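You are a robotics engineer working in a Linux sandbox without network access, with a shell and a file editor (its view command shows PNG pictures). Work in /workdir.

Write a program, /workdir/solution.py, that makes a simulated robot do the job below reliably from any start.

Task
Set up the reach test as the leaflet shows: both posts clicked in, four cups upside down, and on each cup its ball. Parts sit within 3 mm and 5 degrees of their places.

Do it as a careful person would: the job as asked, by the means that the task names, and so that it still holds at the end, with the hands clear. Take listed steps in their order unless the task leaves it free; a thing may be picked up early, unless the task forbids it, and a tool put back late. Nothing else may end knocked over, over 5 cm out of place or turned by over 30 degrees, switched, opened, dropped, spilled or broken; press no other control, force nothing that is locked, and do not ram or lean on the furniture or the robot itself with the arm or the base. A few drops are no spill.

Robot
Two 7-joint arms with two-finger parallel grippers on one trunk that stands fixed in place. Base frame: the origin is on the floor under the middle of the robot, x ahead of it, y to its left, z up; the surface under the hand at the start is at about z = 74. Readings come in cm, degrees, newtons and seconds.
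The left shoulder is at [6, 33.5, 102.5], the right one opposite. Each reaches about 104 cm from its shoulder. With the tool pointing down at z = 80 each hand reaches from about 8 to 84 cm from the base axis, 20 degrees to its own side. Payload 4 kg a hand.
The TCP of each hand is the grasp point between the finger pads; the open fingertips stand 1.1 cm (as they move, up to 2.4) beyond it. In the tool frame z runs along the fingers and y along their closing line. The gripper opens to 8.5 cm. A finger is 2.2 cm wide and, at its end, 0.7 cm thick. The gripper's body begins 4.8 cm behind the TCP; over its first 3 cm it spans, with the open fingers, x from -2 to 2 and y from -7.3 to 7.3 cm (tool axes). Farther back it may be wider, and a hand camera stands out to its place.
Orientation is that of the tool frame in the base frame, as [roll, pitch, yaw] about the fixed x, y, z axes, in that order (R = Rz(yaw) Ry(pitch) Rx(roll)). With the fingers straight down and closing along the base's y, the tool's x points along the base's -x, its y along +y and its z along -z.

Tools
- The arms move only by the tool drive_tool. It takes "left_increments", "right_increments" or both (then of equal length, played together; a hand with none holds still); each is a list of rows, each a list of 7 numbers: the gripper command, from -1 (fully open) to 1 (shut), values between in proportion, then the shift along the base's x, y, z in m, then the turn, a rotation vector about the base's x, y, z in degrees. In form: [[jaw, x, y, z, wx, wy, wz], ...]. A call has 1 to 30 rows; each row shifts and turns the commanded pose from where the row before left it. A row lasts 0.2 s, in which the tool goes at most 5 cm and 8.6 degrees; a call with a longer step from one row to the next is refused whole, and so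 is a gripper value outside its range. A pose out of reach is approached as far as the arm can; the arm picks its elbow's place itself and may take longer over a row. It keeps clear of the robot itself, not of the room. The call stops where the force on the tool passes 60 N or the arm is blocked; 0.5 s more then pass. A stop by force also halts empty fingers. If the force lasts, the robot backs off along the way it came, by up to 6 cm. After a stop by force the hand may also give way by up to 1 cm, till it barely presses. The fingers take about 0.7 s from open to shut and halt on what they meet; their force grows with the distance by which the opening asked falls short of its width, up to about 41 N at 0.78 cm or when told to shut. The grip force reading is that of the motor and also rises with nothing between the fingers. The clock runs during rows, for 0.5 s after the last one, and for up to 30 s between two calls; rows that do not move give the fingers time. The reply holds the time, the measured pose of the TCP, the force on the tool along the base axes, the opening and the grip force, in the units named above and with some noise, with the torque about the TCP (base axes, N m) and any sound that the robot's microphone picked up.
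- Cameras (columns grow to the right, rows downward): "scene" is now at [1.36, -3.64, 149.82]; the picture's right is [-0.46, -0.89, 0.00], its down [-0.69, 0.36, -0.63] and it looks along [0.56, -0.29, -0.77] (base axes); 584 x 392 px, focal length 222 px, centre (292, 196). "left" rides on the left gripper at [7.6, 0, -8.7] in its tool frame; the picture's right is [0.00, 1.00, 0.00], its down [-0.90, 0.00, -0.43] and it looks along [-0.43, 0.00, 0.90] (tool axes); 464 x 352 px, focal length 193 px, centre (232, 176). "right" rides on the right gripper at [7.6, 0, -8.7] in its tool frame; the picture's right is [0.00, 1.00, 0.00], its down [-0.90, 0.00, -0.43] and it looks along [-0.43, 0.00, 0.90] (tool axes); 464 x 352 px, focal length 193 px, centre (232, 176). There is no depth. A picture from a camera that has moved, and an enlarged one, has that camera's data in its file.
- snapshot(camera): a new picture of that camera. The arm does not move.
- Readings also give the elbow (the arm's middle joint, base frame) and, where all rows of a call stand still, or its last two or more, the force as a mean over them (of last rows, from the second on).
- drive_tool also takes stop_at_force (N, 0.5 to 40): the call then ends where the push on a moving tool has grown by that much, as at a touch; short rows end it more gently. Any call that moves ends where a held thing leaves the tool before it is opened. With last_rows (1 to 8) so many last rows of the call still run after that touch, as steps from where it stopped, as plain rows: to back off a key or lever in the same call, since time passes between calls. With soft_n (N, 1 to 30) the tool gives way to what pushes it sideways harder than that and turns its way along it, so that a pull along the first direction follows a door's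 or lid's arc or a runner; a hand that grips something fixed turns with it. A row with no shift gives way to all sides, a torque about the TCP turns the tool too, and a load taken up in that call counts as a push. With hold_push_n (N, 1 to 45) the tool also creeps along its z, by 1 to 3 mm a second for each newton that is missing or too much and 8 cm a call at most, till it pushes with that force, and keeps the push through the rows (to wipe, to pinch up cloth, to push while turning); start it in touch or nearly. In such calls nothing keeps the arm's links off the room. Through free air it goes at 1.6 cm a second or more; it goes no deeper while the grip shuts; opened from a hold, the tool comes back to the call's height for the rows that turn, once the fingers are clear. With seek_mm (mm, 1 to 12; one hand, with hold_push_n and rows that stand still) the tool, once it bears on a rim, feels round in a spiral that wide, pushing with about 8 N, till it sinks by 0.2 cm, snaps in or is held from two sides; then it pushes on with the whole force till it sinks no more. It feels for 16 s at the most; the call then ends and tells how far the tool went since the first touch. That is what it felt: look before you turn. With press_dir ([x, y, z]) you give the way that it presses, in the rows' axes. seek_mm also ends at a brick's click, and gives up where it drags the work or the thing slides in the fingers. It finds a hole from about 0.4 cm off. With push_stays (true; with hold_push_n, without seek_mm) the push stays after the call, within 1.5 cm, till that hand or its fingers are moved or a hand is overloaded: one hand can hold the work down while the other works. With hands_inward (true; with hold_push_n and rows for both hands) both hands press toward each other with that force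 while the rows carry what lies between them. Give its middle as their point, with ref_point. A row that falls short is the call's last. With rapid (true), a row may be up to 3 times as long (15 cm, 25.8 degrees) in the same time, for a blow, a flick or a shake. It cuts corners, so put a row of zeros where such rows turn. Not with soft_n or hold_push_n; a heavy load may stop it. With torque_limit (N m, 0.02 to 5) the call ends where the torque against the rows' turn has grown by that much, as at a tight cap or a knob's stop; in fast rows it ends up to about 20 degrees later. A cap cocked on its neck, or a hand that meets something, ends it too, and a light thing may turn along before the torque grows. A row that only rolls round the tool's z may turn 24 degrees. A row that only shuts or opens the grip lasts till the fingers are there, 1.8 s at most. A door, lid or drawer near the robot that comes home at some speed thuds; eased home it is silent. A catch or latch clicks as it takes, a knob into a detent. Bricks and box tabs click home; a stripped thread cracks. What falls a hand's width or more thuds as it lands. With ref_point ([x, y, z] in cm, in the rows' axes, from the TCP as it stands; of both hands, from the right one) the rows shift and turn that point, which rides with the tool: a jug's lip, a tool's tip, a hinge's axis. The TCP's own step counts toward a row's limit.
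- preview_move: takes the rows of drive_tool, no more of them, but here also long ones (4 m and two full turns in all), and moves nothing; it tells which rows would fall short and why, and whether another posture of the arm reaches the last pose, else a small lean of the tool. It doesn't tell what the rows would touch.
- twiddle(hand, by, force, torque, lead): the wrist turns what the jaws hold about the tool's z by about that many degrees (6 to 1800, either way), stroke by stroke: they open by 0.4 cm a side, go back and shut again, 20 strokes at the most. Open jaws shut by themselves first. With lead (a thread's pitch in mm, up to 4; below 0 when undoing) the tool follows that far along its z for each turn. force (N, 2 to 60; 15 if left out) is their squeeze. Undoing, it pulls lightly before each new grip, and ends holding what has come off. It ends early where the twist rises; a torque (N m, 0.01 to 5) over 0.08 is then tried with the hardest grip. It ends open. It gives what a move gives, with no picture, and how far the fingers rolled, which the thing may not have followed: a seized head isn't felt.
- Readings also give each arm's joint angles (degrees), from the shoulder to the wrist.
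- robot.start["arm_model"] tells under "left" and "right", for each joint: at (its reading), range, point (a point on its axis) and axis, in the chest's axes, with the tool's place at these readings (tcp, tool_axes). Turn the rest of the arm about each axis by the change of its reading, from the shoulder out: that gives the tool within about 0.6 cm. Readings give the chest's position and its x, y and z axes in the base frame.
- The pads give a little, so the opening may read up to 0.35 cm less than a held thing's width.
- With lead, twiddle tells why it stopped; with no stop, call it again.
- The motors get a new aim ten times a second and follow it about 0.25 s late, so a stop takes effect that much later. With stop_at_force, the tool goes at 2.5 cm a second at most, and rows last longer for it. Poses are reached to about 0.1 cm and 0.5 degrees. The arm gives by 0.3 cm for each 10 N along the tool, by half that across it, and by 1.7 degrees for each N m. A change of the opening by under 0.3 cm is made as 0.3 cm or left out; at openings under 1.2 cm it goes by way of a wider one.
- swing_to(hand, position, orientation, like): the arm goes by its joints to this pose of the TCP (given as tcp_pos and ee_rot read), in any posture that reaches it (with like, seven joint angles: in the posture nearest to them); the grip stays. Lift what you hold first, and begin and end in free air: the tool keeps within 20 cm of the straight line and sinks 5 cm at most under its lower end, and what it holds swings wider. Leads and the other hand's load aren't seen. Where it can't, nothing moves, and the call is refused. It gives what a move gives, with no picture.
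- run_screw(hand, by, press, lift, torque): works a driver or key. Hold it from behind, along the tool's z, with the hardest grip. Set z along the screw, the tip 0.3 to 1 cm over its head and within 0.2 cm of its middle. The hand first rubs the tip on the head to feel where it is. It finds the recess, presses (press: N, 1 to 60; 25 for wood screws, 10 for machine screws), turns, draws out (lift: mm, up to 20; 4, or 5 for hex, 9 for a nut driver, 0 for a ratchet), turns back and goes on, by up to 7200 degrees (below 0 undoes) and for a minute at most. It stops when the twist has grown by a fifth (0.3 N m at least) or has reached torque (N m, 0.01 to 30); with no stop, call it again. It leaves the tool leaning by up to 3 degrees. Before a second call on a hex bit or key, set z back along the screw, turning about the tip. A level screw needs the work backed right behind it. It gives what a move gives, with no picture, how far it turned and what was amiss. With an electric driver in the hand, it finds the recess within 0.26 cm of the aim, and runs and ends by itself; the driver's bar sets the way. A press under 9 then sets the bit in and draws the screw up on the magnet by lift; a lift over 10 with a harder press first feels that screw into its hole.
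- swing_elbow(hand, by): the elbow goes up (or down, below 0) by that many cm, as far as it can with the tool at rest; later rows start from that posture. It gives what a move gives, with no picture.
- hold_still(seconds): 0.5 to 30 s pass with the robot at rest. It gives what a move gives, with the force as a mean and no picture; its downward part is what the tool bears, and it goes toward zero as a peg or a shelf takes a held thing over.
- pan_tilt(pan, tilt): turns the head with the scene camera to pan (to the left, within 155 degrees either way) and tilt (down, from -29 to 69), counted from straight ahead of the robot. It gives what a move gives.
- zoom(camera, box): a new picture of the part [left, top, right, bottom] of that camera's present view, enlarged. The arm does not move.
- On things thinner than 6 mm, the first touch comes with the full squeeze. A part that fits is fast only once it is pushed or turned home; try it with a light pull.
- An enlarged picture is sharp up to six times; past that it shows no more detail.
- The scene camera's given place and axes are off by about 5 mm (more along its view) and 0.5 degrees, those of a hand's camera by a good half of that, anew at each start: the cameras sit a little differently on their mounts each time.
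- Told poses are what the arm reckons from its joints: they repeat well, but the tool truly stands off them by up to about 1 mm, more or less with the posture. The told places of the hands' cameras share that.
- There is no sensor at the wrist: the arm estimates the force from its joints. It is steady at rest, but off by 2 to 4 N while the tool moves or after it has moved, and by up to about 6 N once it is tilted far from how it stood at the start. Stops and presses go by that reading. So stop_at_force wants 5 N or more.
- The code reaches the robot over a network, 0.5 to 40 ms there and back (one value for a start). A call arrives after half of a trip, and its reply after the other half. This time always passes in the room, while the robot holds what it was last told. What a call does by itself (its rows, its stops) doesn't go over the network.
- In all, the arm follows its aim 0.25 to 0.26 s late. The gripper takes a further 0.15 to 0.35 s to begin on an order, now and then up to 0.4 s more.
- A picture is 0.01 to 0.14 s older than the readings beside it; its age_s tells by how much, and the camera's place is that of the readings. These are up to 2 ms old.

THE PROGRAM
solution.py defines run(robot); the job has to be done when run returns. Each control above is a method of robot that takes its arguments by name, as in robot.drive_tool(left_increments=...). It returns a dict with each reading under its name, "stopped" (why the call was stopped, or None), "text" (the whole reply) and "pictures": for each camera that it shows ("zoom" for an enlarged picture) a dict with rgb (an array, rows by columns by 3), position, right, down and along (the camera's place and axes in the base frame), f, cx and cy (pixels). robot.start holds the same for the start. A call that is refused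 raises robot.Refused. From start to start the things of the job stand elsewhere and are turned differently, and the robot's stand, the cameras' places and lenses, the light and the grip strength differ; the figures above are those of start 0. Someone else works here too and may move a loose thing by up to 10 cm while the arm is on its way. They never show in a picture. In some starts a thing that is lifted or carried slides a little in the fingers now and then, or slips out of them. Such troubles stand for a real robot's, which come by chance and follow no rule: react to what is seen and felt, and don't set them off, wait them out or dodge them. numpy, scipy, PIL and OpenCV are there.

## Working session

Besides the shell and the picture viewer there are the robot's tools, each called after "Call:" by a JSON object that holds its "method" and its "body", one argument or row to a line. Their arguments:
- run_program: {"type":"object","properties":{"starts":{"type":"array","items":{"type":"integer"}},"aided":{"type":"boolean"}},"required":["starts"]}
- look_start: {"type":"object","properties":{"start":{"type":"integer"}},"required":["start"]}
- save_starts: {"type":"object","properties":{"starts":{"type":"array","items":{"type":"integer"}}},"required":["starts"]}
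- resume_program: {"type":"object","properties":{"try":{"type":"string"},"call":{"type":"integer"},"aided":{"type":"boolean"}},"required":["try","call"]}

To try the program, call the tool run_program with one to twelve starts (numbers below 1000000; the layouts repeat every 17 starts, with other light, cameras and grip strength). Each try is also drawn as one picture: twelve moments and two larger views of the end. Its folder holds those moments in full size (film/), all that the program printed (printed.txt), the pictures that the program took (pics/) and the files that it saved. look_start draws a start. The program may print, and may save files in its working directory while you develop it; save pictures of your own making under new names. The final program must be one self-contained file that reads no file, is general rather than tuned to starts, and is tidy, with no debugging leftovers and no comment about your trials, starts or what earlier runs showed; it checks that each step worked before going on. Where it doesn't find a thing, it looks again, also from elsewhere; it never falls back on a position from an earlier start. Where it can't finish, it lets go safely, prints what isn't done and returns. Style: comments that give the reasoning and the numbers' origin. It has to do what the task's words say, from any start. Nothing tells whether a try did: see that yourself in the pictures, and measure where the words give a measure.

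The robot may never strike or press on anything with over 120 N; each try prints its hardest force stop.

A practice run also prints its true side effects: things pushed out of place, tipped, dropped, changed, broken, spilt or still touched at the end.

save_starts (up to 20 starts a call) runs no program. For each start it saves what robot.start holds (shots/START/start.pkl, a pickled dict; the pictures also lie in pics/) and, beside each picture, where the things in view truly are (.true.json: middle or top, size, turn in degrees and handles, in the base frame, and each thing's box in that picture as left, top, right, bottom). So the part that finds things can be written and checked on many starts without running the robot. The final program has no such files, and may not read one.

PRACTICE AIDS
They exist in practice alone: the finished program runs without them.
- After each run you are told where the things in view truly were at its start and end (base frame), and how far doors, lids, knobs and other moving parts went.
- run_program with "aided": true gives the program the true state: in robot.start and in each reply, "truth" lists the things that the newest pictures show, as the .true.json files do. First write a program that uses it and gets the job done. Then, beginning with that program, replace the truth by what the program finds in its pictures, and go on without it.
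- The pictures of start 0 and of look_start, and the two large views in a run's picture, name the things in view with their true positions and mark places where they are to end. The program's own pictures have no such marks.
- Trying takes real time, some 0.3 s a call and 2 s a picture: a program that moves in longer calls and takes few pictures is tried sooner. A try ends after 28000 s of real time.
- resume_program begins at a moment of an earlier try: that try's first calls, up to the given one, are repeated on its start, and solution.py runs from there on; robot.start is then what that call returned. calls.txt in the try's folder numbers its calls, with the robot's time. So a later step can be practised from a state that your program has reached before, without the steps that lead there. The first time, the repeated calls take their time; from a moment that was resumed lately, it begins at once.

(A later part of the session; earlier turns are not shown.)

```bash
cd /workdir && cat src/60_job.py
```

```text
# ---------------------------------------------------------------- the job

class Job:
    def __init__(self, robot):
        self.link = Link(robot)
        self.hands = [Hand(self.link, side) for side in ("left", "right")]
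        self.head = Camera(self.link, "scene")
        self.parts = leaflet_steps()
        self.planner = Planner(self.hands, self.parts)
        self.level, self.plate, self.calibrated = TABLE_LEVEL, None, False
        self.wide, self.overviews = None, []
        self.hemmed_in = None       # a part that must come out before those around it are put back

    # ------------------------------------------------------------ looking

    def screen(self, view, part=None, plate=False):
        """Mark in a view what hides this part (or the plate), or can't be told from it by colour."""
        view.hidden[:] = 0
        for hand in self.hands:
            spheres = hand_spheres(hand.opening)
            view.hide_spheres(apply(hand.tool, spheres[:, :3]), spheres[:, 3])
            view.hide_spheres(*arm_spheres(hand.arm, hand.joints))
        if part is None and not plate:
            return view
        if part is not None and part.colour == "blue":
            view.hidden |= view.silhouette(PLATE_BLUE, self.plate, 0.1)
        depth = np.inf if plate or part.pose is None else np.linalg.norm(part.pose[:3, 3] - view.pose[:3, 3])
        for other in self.parts:
            if other is not part and other.pose is not None and (
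                    np.linalg.norm(other.pose[:3, 3] - view.pose[:3, 3]) < depth
                    or other.colour in alike(part.colour)):
                view.hidden |= view.silhouette(other.shape.solids, other.pose, 0.15)
        return view

    def locate(self, view, part, reach, headings=(0,)):
        """Refit a part near where it was last seen: (pose, support, visible)."""
        self.screen(view, part)
        starts = part.pose @ pose(np.zeros(3), about(2, headings))
        return max((fit_resting(view, *part.look(start, view), start, reach) for start in starts),
                   key=lambda result: result[1])

    def search(self, view):
        """Check the loose parts against a view, and seek those that aren't where they were."""
        for part in self.parts:
            if not part.placed and part.pose is not None:
                place, support, visible = self.locate(view, part, 0.5)
                if visible > 0.4 and (support < 0.65 or np.linalg.norm((place - part.pose)[:3, 3]) > 0.4):
                    part.pose = None
        for part in self.parts:
            if part.pose is None and self.calibrated and (not isinstance(part.seat, Part) or part.seat.placed):
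                part.pose = part.goal(self.plate)       # it may have fallen onto its seat
                place, support, visible = self.locate(view, part, 0.6)
                part.pose = place if support > 0.75 and visible > 0.5 else None
        missing = [part for part in self.parts if part.pose is None]
        while missing:
            # Of parts that share a colour, the clearest match goes first and is then masked out.
            found = {part: find_part(self.screen(view, part), part, self.planner.room)
                     for part in missing if part.colour == missing[0].colour}
            part = max(found, key=lambda part: found[part][0])
            part.pose = found[part][1]
            missing.remove(part)

    def seek(self, part):
        """Look for a lost part all over the table: from the head, then from close by with the hands."""
        spots = [np.array([x, y, self.level]) for y in (-10, -36, 16, 42) for x in (70, 47, 24)]
        for by_hand, spot in product((False, True), spots):
            if by_hand:
                hand = self.hands[int(spot[1] < 0)]
                try:
                    self.park(self.hands[self.hands[0] is hand])
                    self.look_at(hand, spot, 35, 0, 15)
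                except Trouble:
                    continue
            view = hand.camera.snapshot() if by_hand else self.head.zoom([spot], 18)
            part.pose = find_part(self.screen(view, part), part, self.planner.room)[1]
            if part.pose is not None:
                self.account_for([part])
                return
        raise Lost("it is nowhere to be seen")

    def survey(self):
        """With both arms aside, map the room and the parts anew from the head."""
        for hand in self.hands:
            self.park(hand)
        self.wide = self.wide or self.head.snapshot()
        if not self.calibrated:
            self.plate = find_plate(self.wide, self.level)
            if self.plate is None:
                raise Trouble("the plate isn't in sight")
        view = self.head.zoom(apply(self.plate, [[30, 30, 0], [30, -38, 0], [-26, 28, 0], [-26, -38, 0]]), 2)
        self.overviews = [self.screen(view), self.screen(self.wide)]
        self.planner.room = Room(self.overviews, self.level, self.plate)
        self.check_placed()
        self.search(view)
        for view in self.overviews:
            self.screen(view).hidden |= view.silhouette([PLATE_SLAB, *PLATE_BLUE], self.plate, 0.7)
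        self.account_for([part for part in self.parts if part.pose is not None])

    def account_for(self, parts):
        """Whatever else the head's views show on the table is an obstacle."""
        for view, part in product(self.overviews, parts):
            view.hidden |= view.silhouette([part.shape.hull], part.pose, 0.7)
        self.planner.room.add_clutter(self.overviews)

    def check_placed(self):
        """See that the top of each stack is in its place; what bears it must then be right too."""
        placed = [part for part in self.parts if part.placed]
        if not placed:
            return
        view = self.head.zoom(np.concatenate([apply(part.pose, part.shape.hull) for part in placed]), 2)
        for part in reversed(placed):
            if not any(other.placed and other.seat is part for other in placed):
                place, support, visible = self.locate(view, part, 0.4)
                # This view is good to 0.07 cm. Aim well inside the task's 3 mm, but not for ever.
                tolerance = 0.3 if part.shape.kind == "post" else min(0.19 + 0.04 * part.redone, 0.3)
                if visible > 0.25:
                    part.pose = place if support > 0.5 else None
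                    if part.pose is None or not self.in_place(part, place, tolerance):
                        print(f"The {part.name} isn't seen in its place.")
                        part.placed, part.redone = False, part.redone + 1

    def in_place(self, part, place, tolerance, tilt=4):
        goal = part.goal(self.plate)
        return (np.linalg.norm(place[:3, 3] - goal[:3, 3]) < tolerance
                and (part.shape is BALL or angle(place[:3, 2], UP) < tilt))

    # ------------------------------------------------------------ getting ready

    def park(self, hand):
        """Ahead of its shoulder, above the leaflet's height and out of the head's view of the table."""
        target = pose([52, 34 * hand.outward, self.level + 40], about(2, 60 * hand.outward) @ POINT_DOWN)
        if np.linalg.norm(hand.tool[:3, 3] - target[:3, 3]) > 1:
            self.planner.go(hand, target, 0)

    def look_at(self, hand, point, distance, roll, lean):
        """Bring the hand's camera to face a point from this distance, about so rolled and leant."""
        turns = (slants(ROLLS, LEANS) @ POINT_DOWN).reshape(-1, 3, 3)
        # 8 degrees off the tool's z is the middle of the view that the fingers leave free.
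        tools = pose(point - turns @ (CAMERA[:3, 3] + distance * about(1, -8)[:, 2]), turns)
        cost, swivel = self.planner.rate(hand, tools, FULL_OPEN - PLAY, rise=0)
        cost += (wrap(np.repeat(ROLLS, len(LEANS)) - roll) / 25) ** 2 + ((lean_of(tools) - lean) / 10) ** 2
        if not np.isfinite(cost.min()):
            raise Trouble("no posture to look from")
        self.planner.go(hand, tools[cost.argmin()], swivel[cost.argmin()])

    def calibrate(self):
        """Fit the plate's place and the three cameras' mounts to views of its four seats.

        Seen with the tool rolled and leant in different ways, a mount's error moves the seats about
        while the plate's own place doesn't.
        """
        seats, views = np.concatenate(PLATE_BLUE), {}
        for k, hand in enumerate(self.hands):
            for roll, lean in ((60, 0), (150, 0), (75, 40), (0, 40)):
                self.look_at(hand, self.plate[:3, 3], 27, roll * hand.outward, lean)
                views[self.screen(hand.camera.zoom(apply(self.plate, seats), 4), plate=True)] = k
            self.park(hand)
        found = [place for place in (find_plate(view, self.level) for view in list(views)[::3])
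                 if place is not None]
        if not found:
            raise Trouble("the hands' cameras don't show the plate")
        rough = pose(np.median(found, 0)[:3, 3], found[0][:3, :3])

        def plate(x):
            return pose(rough[:3, 3] + x[:3], about(2, x[3]) @ rough[:3, :3])

        def mount(x, k):
            return nudge(x[4 + 6 * k:10 + 6 * k])

        error = np.array([0.5, 0.5, 0.8, 0.5, 0.5, 0.5])    # as told for the head; a good half for a hand
        x, support, _ = fit(list(views), PLATE_BLUE, ("blue",),
                            lambda x, view: np.linalg.inv(view.told @ mount(x, views[view])) @ plate(x),
                            np.r_[1, 1, 0.3, 2, 0.6 * error, 0.6 * error], 1.2)
        view = self.screen(self.head.zoom(apply(self.plate, seats), 4), plate=True)
        offset = np.r_[(plate(x) - self.plate)[:3, 3] @ view.told[:3, :3], 0, 0, 0]
        y, head_support, _ = fit([view], PLATE_BLUE, ("blue",),
                                 lambda y, view: np.linalg.inv(view.told @ nudge(y)) @ plate(x),
                                 error, 1.0, offset)
        if min(support, head_support) < 0.6:
            raise Trouble("the views of the plate don't agree")
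        for k, hand in enumerate(self.hands):
            hand.camera.mount = mount(x, k)
        self.head.mount, self.plate, self.wide, self.calibrated = nudge(y), plate(x), None, True
        self.level = self.plate[2, 3] - PLATE_THICK
        for part in self.parts:
            part.pose = None

    # ------------------------------------------------------------ picking up

    def choose(self, part, aside):
        """The grasp for taking the part to its seat or, where that is easier, by way of a free place."""
        options = [] if aside else [self.planner.best_picking(part, part.pose, self.planner.seat(part))]
        if aside or options[0].cost > AWKWARD:
            options.append(self.planner.best_picking(part, part.pose, self.planner.free_places(part)))
        return min(options, key=lambda grasp: grasp.cost + 3 * (not grasp.goals.seated))

    def hover(self, grasp, opening):
        self.park(self.hands[self.hands[0] is grasp.hand])
        grasp.hand.grip(opening)
        self.planner.go(grasp.hand, shifted(grasp.tool, HOVER * UP), grasp.swivel)

    def follow(self, hand, part, tool):
        """Look at the part from above the tool pose, and return that pose corrected; or None if the
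        part is found too far off for that."""
        before = part.pose
        upright = abs(before[2, 2]) > 0.9
        # From the head, a standing post's disc hides how its peg is turned.
        headings = (0, 30, -30) if upright and part.shape.kind == "post" else (0,)
        view = hand.camera.zoom(apply(before, part.shape.hull), 2)
        plain = self.locate(view, part, 0.8, headings)
        part.pose, support, visible = fit_fallen(view, part, before, self.level, plain[1]) or plain
        if support < 0.55 or visible < 0.3:
            part.pose = None
            part.pose = find_part(self.screen(hand.camera.snapshot(), part), part, self.planner.room)[1]
            if part.pose is None:
                raise Trouble("it is no longer where it was")
        elif np.linalg.norm((part.pose - before)[:3, 3]) < 0.7 and (
                part.shape is BALL or angle(part.pose[:3, 2], before[:3, 2]) < 15):
            lying = not upright and part.shape is not BALL
            spin = about(2, lying * (heading_of(part.pose[:3, 2]) - heading_of(before[:3, 2])))
            return pose(part.pose[:3, 3] + spin @ (tool - before)[:3, 3], spin @ tool[:3, :3])
        self.account_for([part])
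        return None

    def pick(self, hand, part, tool):
        hand.move(shifted(tool, HOVER * UP))
        hand.move(tool, stop_at_force=8)
        view = hand.camera.zoom(apply(part.pose, part.shape.hull), 1.5)
        place, support, visible = self.locate(view, part, 0.5)
        off = (place - part.pose)[:3, 3] @ view.pose[:3, :3] * [1, 1, 0.5]      # the range is seen half as well
        if visible > 0.25 and (support < 0.5 or np.linalg.norm(off) > 0.55):
            raise Trouble("it isn't between the fingers")
        hand.take(part)
        part.placed = False
        hand.move(shifted(hand.tool, HOVER * UP))

    def shove(self, part, grasp, push):
        self.hover(grasp, 0)
        grasp.hand.move(grasp.tool, stop_at_force=8)
        part.pose, part.shoves = None, part.shoves + 1
        grasp.hand.line(shifted(grasp.tool, push), stop_at_force=8)
        grasp.hand.move(shifted(grasp.hand.tool, -0.7 * unit(push)))
        grasp.hand.move(shifted(grasp.hand.tool, HOVER * UP))

    def make_room(self, part):
        """There is no room for the fingers round the part: push it into the open or, failing that,
        take away what is nearest to it, loose parts before placed ones."""
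        def gap(other):
            return other.shape.distance(other.pose, apply(part.pose, part.shape.hull)).min()

        near = [other for other in self.parts if other.pose is not None and gap(other) < 6
                and not (other.placed and other.shape.kind == "post")]
        near.sort(key=lambda other: (other.placed, other.shoves > 1, other is not part, gap(other)))
        for other in map(self.top_of, near):
            if other is not part and self.choose(other, aside=True).cost < HOPELESS:
                self.hemmed_in = part if other.placed else self.hemmed_in
                return self.transfer(other, aside=True)
            if not other.placed and other.shoves < 4:
                grasp, push = self.planner.best_shove(other)
                if grasp.hand is not None:
                    return self.shove(other, grasp, push)
        raise Trouble("there is no room to grasp it or to push it free")

    # ------------------------------------------------------------ putting down

    def measure_held(self, hand, view):
        """Update the held part's pose in the hand: it may have slid or pivoted between the pads."""
        part, tool, before = hand.part, hand.tool, hand.in_hand
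        part.pose = tool @ before
        views = [self.screen(view, part)]
        if part.shape is TALL_POST:     # it pivots toward the hand's camera, which sees that poorly
            views.append(self.screen(self.head.zoom(apply(part.pose, part.shape.hull), 2), part))

        def held(x):
            return pose(before[:3, 3] + x[:3], turn(x[3:6]) @ before[:3, :3])

        def in_camera(x, seen_in):
            # x[6] is how much more than usual it is flattened; x[7:] the arm's error, as the head sees it.
            flattened = np.diag([1, 1 - part.shape.give * (1 + x[6]), 1, 1])
            true_tool = tool if seen_in is view else shifted(tool, x[7:])
            return np.linalg.inv(seen_in.pose) @ true_tool @ flattened @ held(x)

        for reach in (0.4, 1.2):
            spread = np.r_[np.array([1, 0.25, 1, 10, 15, 10]) * reach, 0.5, 0.2, 0.2, 0.2]
            x, support, visible = fit(views, *part.look(part.pose, view), in_camera, spread, reach)
            if visible < 0.2 and hand.grips:
                return      # something hides it, but it is felt; the head checks it afterwards
            if support > 0.7 and visible > 0.2:
                hand.in_hand = part.shape.held(held(x), np.eye(4))
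                part.pose = tool @ hand.in_hand
                return
        raise Trouble("it isn't seen in the hand")

    def seat_offset(self, view, part):
        """How far to aim off: what is left of the arm's and camera's errors shows in the seat's place."""
        if isinstance(part.seat, Part):
            solids, colours, place = part.seat.shape.solids, alike(part.seat.colour), part.seat.pose
            self.screen(view, part.seat)
        else:
            solids, colours, place = [PLATE_BLUE[(SOCKETS + BOSSES).index(part.seat)]], ("blue",), self.plate
            self.screen(view, plate=True)
        x, support, visible = fit([view], solids, colours,
                                  lambda x, view: np.linalg.inv(view.pose) @ shifted(place, x),
                                  [0.1, 0.1, 0.1], 0.3)      # both errors are about 1 mm
        if support < (0.15 if part.shape is BALL else 0.5) and visible > 0.3:
            raise Trouble("its seat isn't as it should be")
        if support < 0.6:       # sheen may spoil most of a cup's outline; the head's view is better then
            x[:] = 0
        if isinstance(part.seat, Part):     # go halfway to where the head saw the bearing part stand
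            x[:2] += (place - part.seat.goal(self.plate))[:2, 3] / 2
        return x

    def carry(self, hand, goals):
        """Bring the held part over the easiest of the goal poses, and return that one."""
        cost, goal, swivel = self.planner.best_placing(hand, hand.joints, hand.part, hand.in_hand, goals)
        if not np.isfinite(cost):
            raise Trouble("no room for the hand to put it there")
        self.planner.go(hand, shifted(goal @ np.linalg.inv(hand.in_hand), HOVER * UP), swivel)
        return goal

    def aligned(self, hand, goal):
        """The tool pose that puts the held part at the goal; a round part isn't turned about its axis."""
        now = hand.tool @ hand.in_hand
        if hand.part.shape is CUP:
            spin = turn_between(goal[:3, :3], now[:3, :3]) @ goal[:3, 2]
            goal = goal @ pose(np.zeros(3), about(2, spin))
        return goal @ np.linalg.inv(hand.in_hand)

    def release(self, hand):
        part, hand.part = hand.part, None
        part.pose = hand.tool @ hand.in_hand
        hand.grip(part.shape.width + PLAY)
        hand.move(shifted(hand.tool, HOVER * UP))

    def set_down(self, hand, goals, look=True):
        part = hand.part
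        goal = self.carry(hand, goals)
        if look:
            self.measure_held(hand, hand.camera.zoom(apply(hand.tool @ hand.in_hand, part.shape.hull), 1.5))
        tool = self.aligned(hand, goal)
        hand.move(shifted(tool, HOVER * UP))
        hand.line(tool, stop_at_force=6)
        self.release(hand)

    def put_on_seat(self, hand):
        part, planned_for, misses = hand.part, None, 0
        post = part.shape.kind == "post"
        # After a miss, look from another height: the background may have spoilt the outline.
        heights = cycle(np.array([3.0, 2.4, 1.8]) + SOCKET_DEPTH * post)
        height = next(heights)
        for _ in range(8):
            if planned_for is None:
                goal, planned_for = self.carry(hand, self.planner.seat(part)), hand.in_hand
                hand.move(shifted(self.aligned(hand, goal), height * UP))
            around_seat = goal[:3, 3] - part.shape.foot * UP + lathe([(2.7, 0), (2.7, -2)])
            view = hand.camera.zoom(np.r_[apply(hand.tool @ hand.in_hand, part.shape.hull), around_seat], 1)
            self.measure_held(hand, view)
            if differ(hand.in_hand, planned_for, 0.6, 8):       # it slid: the hand needs its room elsewhere
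                planned_for = None
                continue
            seat = shifted(goal, self.seat_offset(view, part))
            tool = self.aligned(hand, seat)
            if post and misses > 1:     # the peg's bevel takes up 1.5 mm; try that far to either side in range
                tool = shifted(tool, 0.15 * (-1) ** misses * unit(tool[:3, 0] * [1, 1, 0]))
            above, before = shifted(tool, height * UP), hand.tool
            hand.move(above)
            if differ(above, before, 0.4, 4):       # too long a correction to trust without a new look
                continue
            if self.lower(hand, tool, seat) and (not post or self.click_in(hand)):
                self.release(hand)
                if part.shape is BALL:
                    self.centre_ball(hand, part, tool)
                part.placed, part.pose = True, goal
                return
            misses, height = misses + 1, next(heights)
            hand.move(shifted(tool, height * UP))
        raise Trouble("it doesn't settle on its seat")

    def lower(self, hand, tool, seat):
        """Go gently down to the tool pose, and see whether the held part is then at the seat."""
        part = hand.part
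        if part.shape.kind == "post":       # the catch stops the peg about 0.2 cm short
            hand.move(shifted(tool, (SOCKET_DEPTH + 0.4) * UP), 1.0)
            hand.line(shifted(tool, 0.2 * UP), 0.2, stop_at_force=8)
        else:
            hand.line(tool, 1.0, stop_at_force=6)
        self.measure_held(hand, hand.camera.zoom(apply(hand.tool @ hand.in_hand, part.shape.hull), 1))
        # Caught on a rim it would be 0.7 to 1.2 cm too high, or tilted by 9 degrees.
        return (np.linalg.norm((part.pose - seat)[:3, 3]) < (0.6 if part.shape.kind == "post" else 0.3)
                and (part.shape is BALL or angle(part.pose[:3, 2], UP) < 6))

    def centre_ball(self, hand, ball, tool):
        """A ball stays wherever in the dimple it is let go, and the hand's camera may err by 2 mm.
        Look from the head, and from the same tool pose move the ball by what is missing."""
        for _ in range(2):
            goal = ball.pose = ball.goal(self.plate)
            ball.pose, support, visible = self.locate(self.head.zoom(apply(goal, BALL.hull), 2), ball, 0.4)
            missing = (goal - ball.pose)[:3, 3] * [1, 1, 0]
            if visible < 0.6 or support < 0.7 or not 0.14 < np.linalg.norm(missing) < 0.5:
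                return
            hand.move(tool, stop_at_force=8)
            hand.take(ball)
            for step in (0.5 * UP, missing):
                tool = shifted(tool, step)
                hand.move(tool)
            tool = shifted(tool, -0.5 * UP)
            hand.line(tool, 0.5, stop_at_force=6)
            self.release(hand)

    def click_in(self, hand):
        """Press a post home whose peg is in its socket; tells whether it clicked and holds."""
        clicks = self.link.clicks
        for force in (20, 28, 36):      # push fits take up to 30 N
            if self.link.clicks == clicks:
                hand.drive(10, hold_push_n=force, press_dir=[0, 0, -1])
        if self.link.clicks == clicks:
            return False
        # Ease off, then pull lightly: a post that is home takes about 20 N to come out.
        pressed = hand.tool
        for _ in range(2):
            hand.line(shifted(pressed, 1.2 * UP), 0.1, stop_at_force=6)
        return hand.tool[2, 3] - pressed[2, 3] < 0.3

    # ------------------------------------------------------------ the whole

    def transfer(self, part, aside):
        """Bring the part one move nearer to its seat, or set it aside."""
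        if part.pose is None:
            self.seek(part)
        for _ in range(4):
            grasp = self.choose(part, aside)
            if grasp.cost > HOPELESS:
                return self.make_room(part)
            self.hover(grasp, part.shape.width + PLAY)
            tool = self.follow(grasp.hand, part, grasp.tool)
            if tool is not None:
                break
        else:
            if part.troubles > 1 and part.shoves < 4:       # it lies oddly; a push may lay it flat
                return self.make_room(part)
            raise Trouble("it isn't seen in one place twice")
        if part.shape.kind != "post" and not aside and self.in_place(part, part.pose, 0.12):
            part.placed = True
            return
        self.pick(grasp.hand, part, tool)
        if part is self.hemmed_in:
            self.hemmed_in = None
        if grasp.goals.seated:
            self.put_on_seat(grasp.hand)
        else:
            self.set_down(grasp.hand, grasp.goals)

    def top_of(self, part):
        """The part itself or, if it bears others, the uppermost of them."""
        for other in self.parts:
            if other.seat is part and other.pose is not None and self.in_place(other, other.pose, 1.5, 30):
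                return self.top_of(other)
        return part

    def let_go(self):
        """After a trouble: put down what is still held, open the fingers and come up from the table."""
        for hand in self.hands:
            try:
                if hand.part is not None:
                    hand.drive(4)       # time for the fingers to shut if they are empty
                if hand.part is not None and hand.grips:
                    hand.move(shifted(hand.tool, 3 * UP))
                    self.set_down(hand, self.planner.free_places(hand.part), look=False)
            except Trouble as trouble:
                print(f"Putting the {hand.part.name if hand.part else 'part'} aside: {trouble}.")
                if hand.part is not None and hand.grips:
                    hand.line(shifted(hand.tool, (self.level + 2 - hand.tool[2, 3]) * UP), stop_at_force=6)
            if hand.part is not None:
                hand.part.pose, hand.part = None, None
            if hand.tool[2, 3] < self.level + 20:
                hand.grip(hand.opening + PLAY)
                hand.line(shifted(hand.tool, HOVER * UP), stop_at_force=15)

    def prepare(self, attempt):
        """Face the table, a little differently at each attempt, then find the plate and calibrate."""
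        self.link.call("pan_tilt", pan=-12 + (0, 12, -12)[attempt % 3], tilt=52)
        self.wide = None
        self.planner.room = Room([self.screen(self.head.snapshot())], self.level)
        self.survey()
        self.calibrate()

    def run(self):
        """Always take the first part that isn't in its place, so that anything undone is done again."""
        tries = dict.fromkeys([None, *self.parts], 0)
        while max(tries.values()) < 14:
            part = None
            try:
                if not self.calibrated:
                    self.prepare(tries[None])
                self.survey()
                part = next((part for part in self.parts if not part.placed), None)
                if part is None:
                    print("The reach test is set up.")
                    return
                top = self.top_of(self.hemmed_in or part)
                self.transfer(top, aside=top is not part)
            except (Trouble, ValueError, cv2.error) as trouble:     # the others: a picture of no use
                if part is not None:
                    part.troubles += 1
                print(f"{part.name.capitalize() if part else 'Looking round'}: {trouble}.")
                self.let_go()
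                tries[part] += 6 * isinstance(trouble, Lost)    # two whole searches are enough
            tries[part] += 1
        print("Not done:", ", ".join(part.name for part in self.parts if not part.placed) or "the last check")


def run(robot):
    Job(robot).run()
```

```bash
cd /workdir && cat src/30_room.py src/40_robot.py
```

```text
# ---------------------------------------------------------------- the room

CELL = 0.25
GRID = np.stack(np.meshgrid(np.arange(10, 120, CELL), np.arange(-80, 70, CELL), indexing="ij"), -1)


def from_above(views, image_of, z):
    """A mask of each view redrawn on GRID at height z; later views fill in what earlier ones miss."""
    points = np.dstack([GRID, np.full(GRID.shape[:2], z)])
    out = np.full(GRID.shape[:2], np.nan)
    for view in views:
        out = np.where(np.isnan(out), sample(np.float32(image_of(view)), view.project(points)), out)
    return out > 0.5


def at_cells(grid, xy):
    return sample(np.float32(grid), (xy[..., ::-1] - GRID[0, 0, ::-1]) / CELL)


def opened(mask, kernel):
    return cv2.morphologyEx(np.uint8(mask), cv2.MORPH_OPEN, np.uint8(kernel)) > 0


def patches(mask, area):
    """The connected patches of a GRID mask that are larger than `area` cm2."""
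    count, labels, stats, _ = cv2.connectedComponentsWithStats(np.uint8(mask))
    return [labels == k for k in range(1, count) if stats[k, cv2.CC_STAT_AREA] * CELL ** 2 > area]


def filled(mask):
    return cv2.fillConvexPoly(np.zeros(mask.shape, np.uint8),
                              cv2.convexHull(cv2.findNonZero(np.uint8(mask))), 1) > 0


class Prism:
    """An obstacle with a footprint on GRID, a height and a lean away from the robot."""

    def __init__(self, footprint, level, height, lean=0.0):
        self.level, self.height, self.slope = level, height, np.tan(np.radians(lean))
        spacing = (CELL * np.cos(np.radians(lean)), CELL)
        self.across = np.float32(ndimage.distance_transform_edt(~footprint, spacing)
                                 if footprint.any() else np.full(footprint.shape, 99))

    def distance(self, points):
        height = points[..., 2] - self.level
        across = at_cells(self.across, points[..., :2] - height[..., None] * [self.slope, 0])
        return box_distance(np.nan_to_num(across, nan=99), height - self.height)


class Room:
    """The table, the walls beside and behind it and what stands on it, from the head's pictures."""

    def __init__(self, views, level, plate=None):
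        self.level, self.plate = level, plate
        wood = opened(from_above(views, lambda view: view.mask("wood"), level), np.ones((3, 3)))
        self.wood = np.any(patches(wood, 40), 0)
        self.table = filled(self.wood)
        # A wall rises from the table's right edge and one from its far edge: each edge is the
        # tangent, facing about that way, that passes nearest to the table's middle.
        spots = GRID[self.table][::7]
        self.walls = []
        for heading in (-90, 0):
            normals = about(2, heading + np.arange(-15, 15.1, 0.5))[:, :2, 0]
            extent = (spots @ normals.T).max(0)
            k = np.argmin(extent - normals @ spots.mean(0))
            self.walls.append((normals[k], extent[k]))
        # What hides the wood for 30 x 10 cm, in the table's far half, is a leaflet on its stand:
        # 27 cm high, it leans back by about 30 degrees.
        covered = self._unexplained(views) & (GRID[..., 0] > spots[:, 0].mean())
        covered &= GRID @ self.walls[0][0] < self.walls[0][1]
        bars = [cv2.fillConvexPoly(np.zeros((91, 131), np.uint8),
                                   np.int32(cv2.boxPoints(((65, 45), (120, 40), heading))), 1)
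                for heading in range(-24, 25, 4)]
        self.leaflets = np.any([opened(covered, bar) for bar in bars], 0)
        self.prisms = [Prism(self.leaflets, level, 28, lean=30)]

    def _unexplained(self, views):
        return ~self.wood & ~from_above(views, lambda view: view.hidden, self.level)

    def add_clutter(self, views):
        """Map all else that the views show on the table, outside their hidden areas."""
        free = self.table & ~self.leaflets
        # The grey ball holder is 1 cm high; the other kit's loose parts stay under 5 cm.
        grey = from_above(views, lambda view: view.mask("grey") * (view.hidden == 0), self.level + 1)
        flat = np.zeros_like(free)
        for patch in patches(opened(grey & free, np.ones((4, 4))), 15):
            flat |= filled(patch)
        other = free & self._unexplained(views) & ~ndimage.binary_dilation(flat, iterations=7)
        self.prisms[1:] = [Prism(flat, self.level, 1.1), Prism(opened(other, np.ones((5, 5))), self.level, 5)]

    def plate_distance(self, points):
        local = (points - self.plate[:3, 3]) @ self.plate[:3, :3]
        x, y, z = np.moveaxis(local, -1, 0)
        return np.min([box_distance(abs(x) - PLATE_HALF[0], abs(y) - PLATE_HALF[1], z)]
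                      + [box_distance(np.hypot(x - u, y - v) - 2.05, z - (1.25 if (u, v) in SOCKETS else 0.7))
                         for u, v in SOCKETS + BOSSES], 0)

    def distance(self, points):
        """From points to all but the table top and the kit's parts."""
        return np.min([extent - points[..., :2] @ normal for normal, extent in self.walls]
                      + [prism.distance(points) for prism in self.prisms]
                      + ([] if self.plate is None else [self.plate_distance(points)]), 0)

    def floor(self, point):
        """The level that a loose part at this point rests on."""
        on_plate = (np.abs(apply(np.linalg.inv(self.plate), [point])[0, :2]) < PLATE_HALF).all()
        return self.level + PLATE_THICK * on_plate

    def open_table(self, points):
        """Whether a loose part can be there; what seems to lie behind a leaflet's foot is print."""
        table = self.table | np.roll(self.table, -10, 0)    # a part may overhang the near edge by 2.5 cm
        return at_cells(table & ~self.leaflets, points[..., :2]) > 0.5


# ---------------------------------------------------------------- the robot

class Trouble(Exception):
    """A step didn't work; the message tells what was seen or felt."""


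class Refusal(Trouble):
    """The robot refused a call; nothing has moved."""


class Lost(Trouble):
    """A part wasn't found anywhere on the table."""


class Link:
    """The robot's controls, and its newest readings."""

    def __init__(self, robot):
        self.robot, self.readings = robot, dict(robot.start)
        self.clicks = 0

    def call(self, control, **arguments):
        try:
            reply = getattr(self.robot, control)(**arguments)
        except self.robot.Refused as refusal:
            raise Refusal(f"{control} was refused: {refusal}") from refusal
        self.readings.update(reply)
        self.clicks += bool(re.search(r"heard:.*(snap|click)", reply.get("text", "")))
        return reply


class Camera:
    """A camera with its colour gains and, once calibrated, the error of its mount."""

    def __init__(self, link, name, carrier=lambda: np.eye(4)):
        self.link, self.name, self.carrier = link, name, carrier
        picture = link.readings["pictures"][name]
        self.gain, self.mount = table_gain(picture, TABLE_LEVEL), np.eye(4)
        self._remember(picture)

    def _remember(self, picture):
        self.whole = View(picture)
        self.offset = np.linalg.inv(self.carrier()) @ self.whole.told

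    def snapshot(self):
        picture = self.link.call("snapshot", camera=self.name)["pictures"][self.name]
        self._remember(picture)
        return View(picture, self.gain, self.mount)

    def zoom(self, points, margin):
        """An enlarged picture of these points and `margin` cm around them."""
        local = apply(np.linalg.inv(self.carrier() @ self.offset @ self.mount), points)
        size, border = self.whole.size, margin * self.whole.f / max(np.median(local[:, 2]), 1)
        uv = self.whole.pixels(local)
        low, high = np.clip([uv.min(0) - border, uv.max(0) + border], 0, size)
        box = size * np.clip(((high - low) / size).max(), 1 / 6, 1)
        corner = np.clip((low + high - box) / 2, 0, size - box)
        reply = self.link.call("zoom", camera=self.name, box=np.r_[corner, corner + box].tolist())
        return View(reply["pictures"]["zoom"], self.gain, self.mount)


class Hand:
    def __init__(self, link, side):
        self.link, self.side = link, side
        self.outward = 1 if side == "left" else -1
        self.arm = Arm(link.readings["arm_model"][side], np.array(link.readings["chest position"]))
        self.camera = Camera(link, side, lambda: self.tool)
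        self.asked = FULL_OPEN
        self.part = None        # what it holds
        self.in_hand = None     # that part's pose in the tool frame

    def read(self, name):
        return np.array(self.link.readings[f"{self.side}_{name}"], float)

    @property
    def tool(self):
        return pose(self.read("tcp_pos"), Rotation.from_euler("xyz", self.read("ee_rot"), True).as_matrix())

    @property
    def joints(self):
        return self.read("joint angles")

    @property
    def opening(self):
        return float(self.read("grip_width"))

    @property
    def grips(self):
        """Whether something keeps the fingers apart."""
        return self.opening > max(self.asked + 0.08, 1.5)

    def bulk(self):
        """Spheres (tool frame) that cover the hand and what it holds."""
        spheres = hand_spheres(self.opening)
        if self.part is None:
            return spheres
        load = self.part.shape.spheres()
        return np.r_[spheres, np.c_[apply(self.in_hand, load[:, :3]), load[:, 3]]]

    def drive(self, rows=1, shift=(0, 0, 0), spin=(0, 0, 0), **options):
        """Equal rows that add up to this shift (cm) and turn (degrees)."""
        row = [1 - 2 * self.asked / FULL_OPEN, *np.divide(shift, 100 * rows), *np.divide(spin, rows)]
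        return self.link.call("drive_tool", **{self.side + "_increments": [list(map(float, row))] * rows},
                              **options)

    def line(self, target, step=2.0, **options):
        """Move straight to a pose, `step` cm a row; returns why it stopped short, if it did."""
        tool = self.tool
        shift, spin = target[:3, 3] - tool[:3, 3], turn_between(tool[:3, :3], target[:3, :3])
        rows = int(np.clip(np.ceil(max(np.linalg.norm(shift) / step, np.linalg.norm(spin) / 5)), 1, 30))
        return self.drive(rows, shift, spin, **options)["stopped"]

    def move(self, target, step=2.0, **options):
        """A straight move that is meant to touch nothing. After a push the commanded pose lags
        behind the measured one, so the rest of the way may need a second go."""
        for _ in range(3):
            stopped = self.line(target, step, **options)
            short = np.linalg.norm(self.tool[:3, 3] - target[:3, 3])
            if stopped or short < 0.12:
                break
        if stopped or short > 0.4:
            raise Trouble(f"the {self.side} hand ended {short:.1f} cm short ({stopped or 'not stopped'})")

    def swing(self, target, joints):
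        stopped = self.link.call(
            "swing_to", hand=self.side, position=target[:3, 3].tolist(), like=joints.tolist(),
            orientation=Rotation.from_matrix(target[:3, :3]).as_euler("xyz", True).tolist())["stopped"]
        if stopped:
            raise Trouble(f"the {self.side} arm's swing was stopped: {stopped}")

    def grip(self, width):
        self.asked = float(np.clip(width, 0, FULL_OPEN))
        self.drive()

    def take(self, part):
        """Close the fingers on a part. Cups and balls are shells that crack at about 25 N, so they
        first get 5 to 14 N; where that is little, the gripper's least step, 0.3 cm, adds 6 to 13 N."""
        shape, in_hand = part.shape, part.shape.held(part.pose, self.tool)
        self.grip(shape.span(in_hand) - shape.squeeze if shape.squeeze else 0)
        if shape.squeeze and self.grips and self.read("grip_force") < 10:
            self.grip(self.asked - 0.31)
        if not self.grips:
            raise Trouble(f"the fingers closed to {self.opening:.1f} cm")
        self.part, self.in_hand = part, in_hand
```

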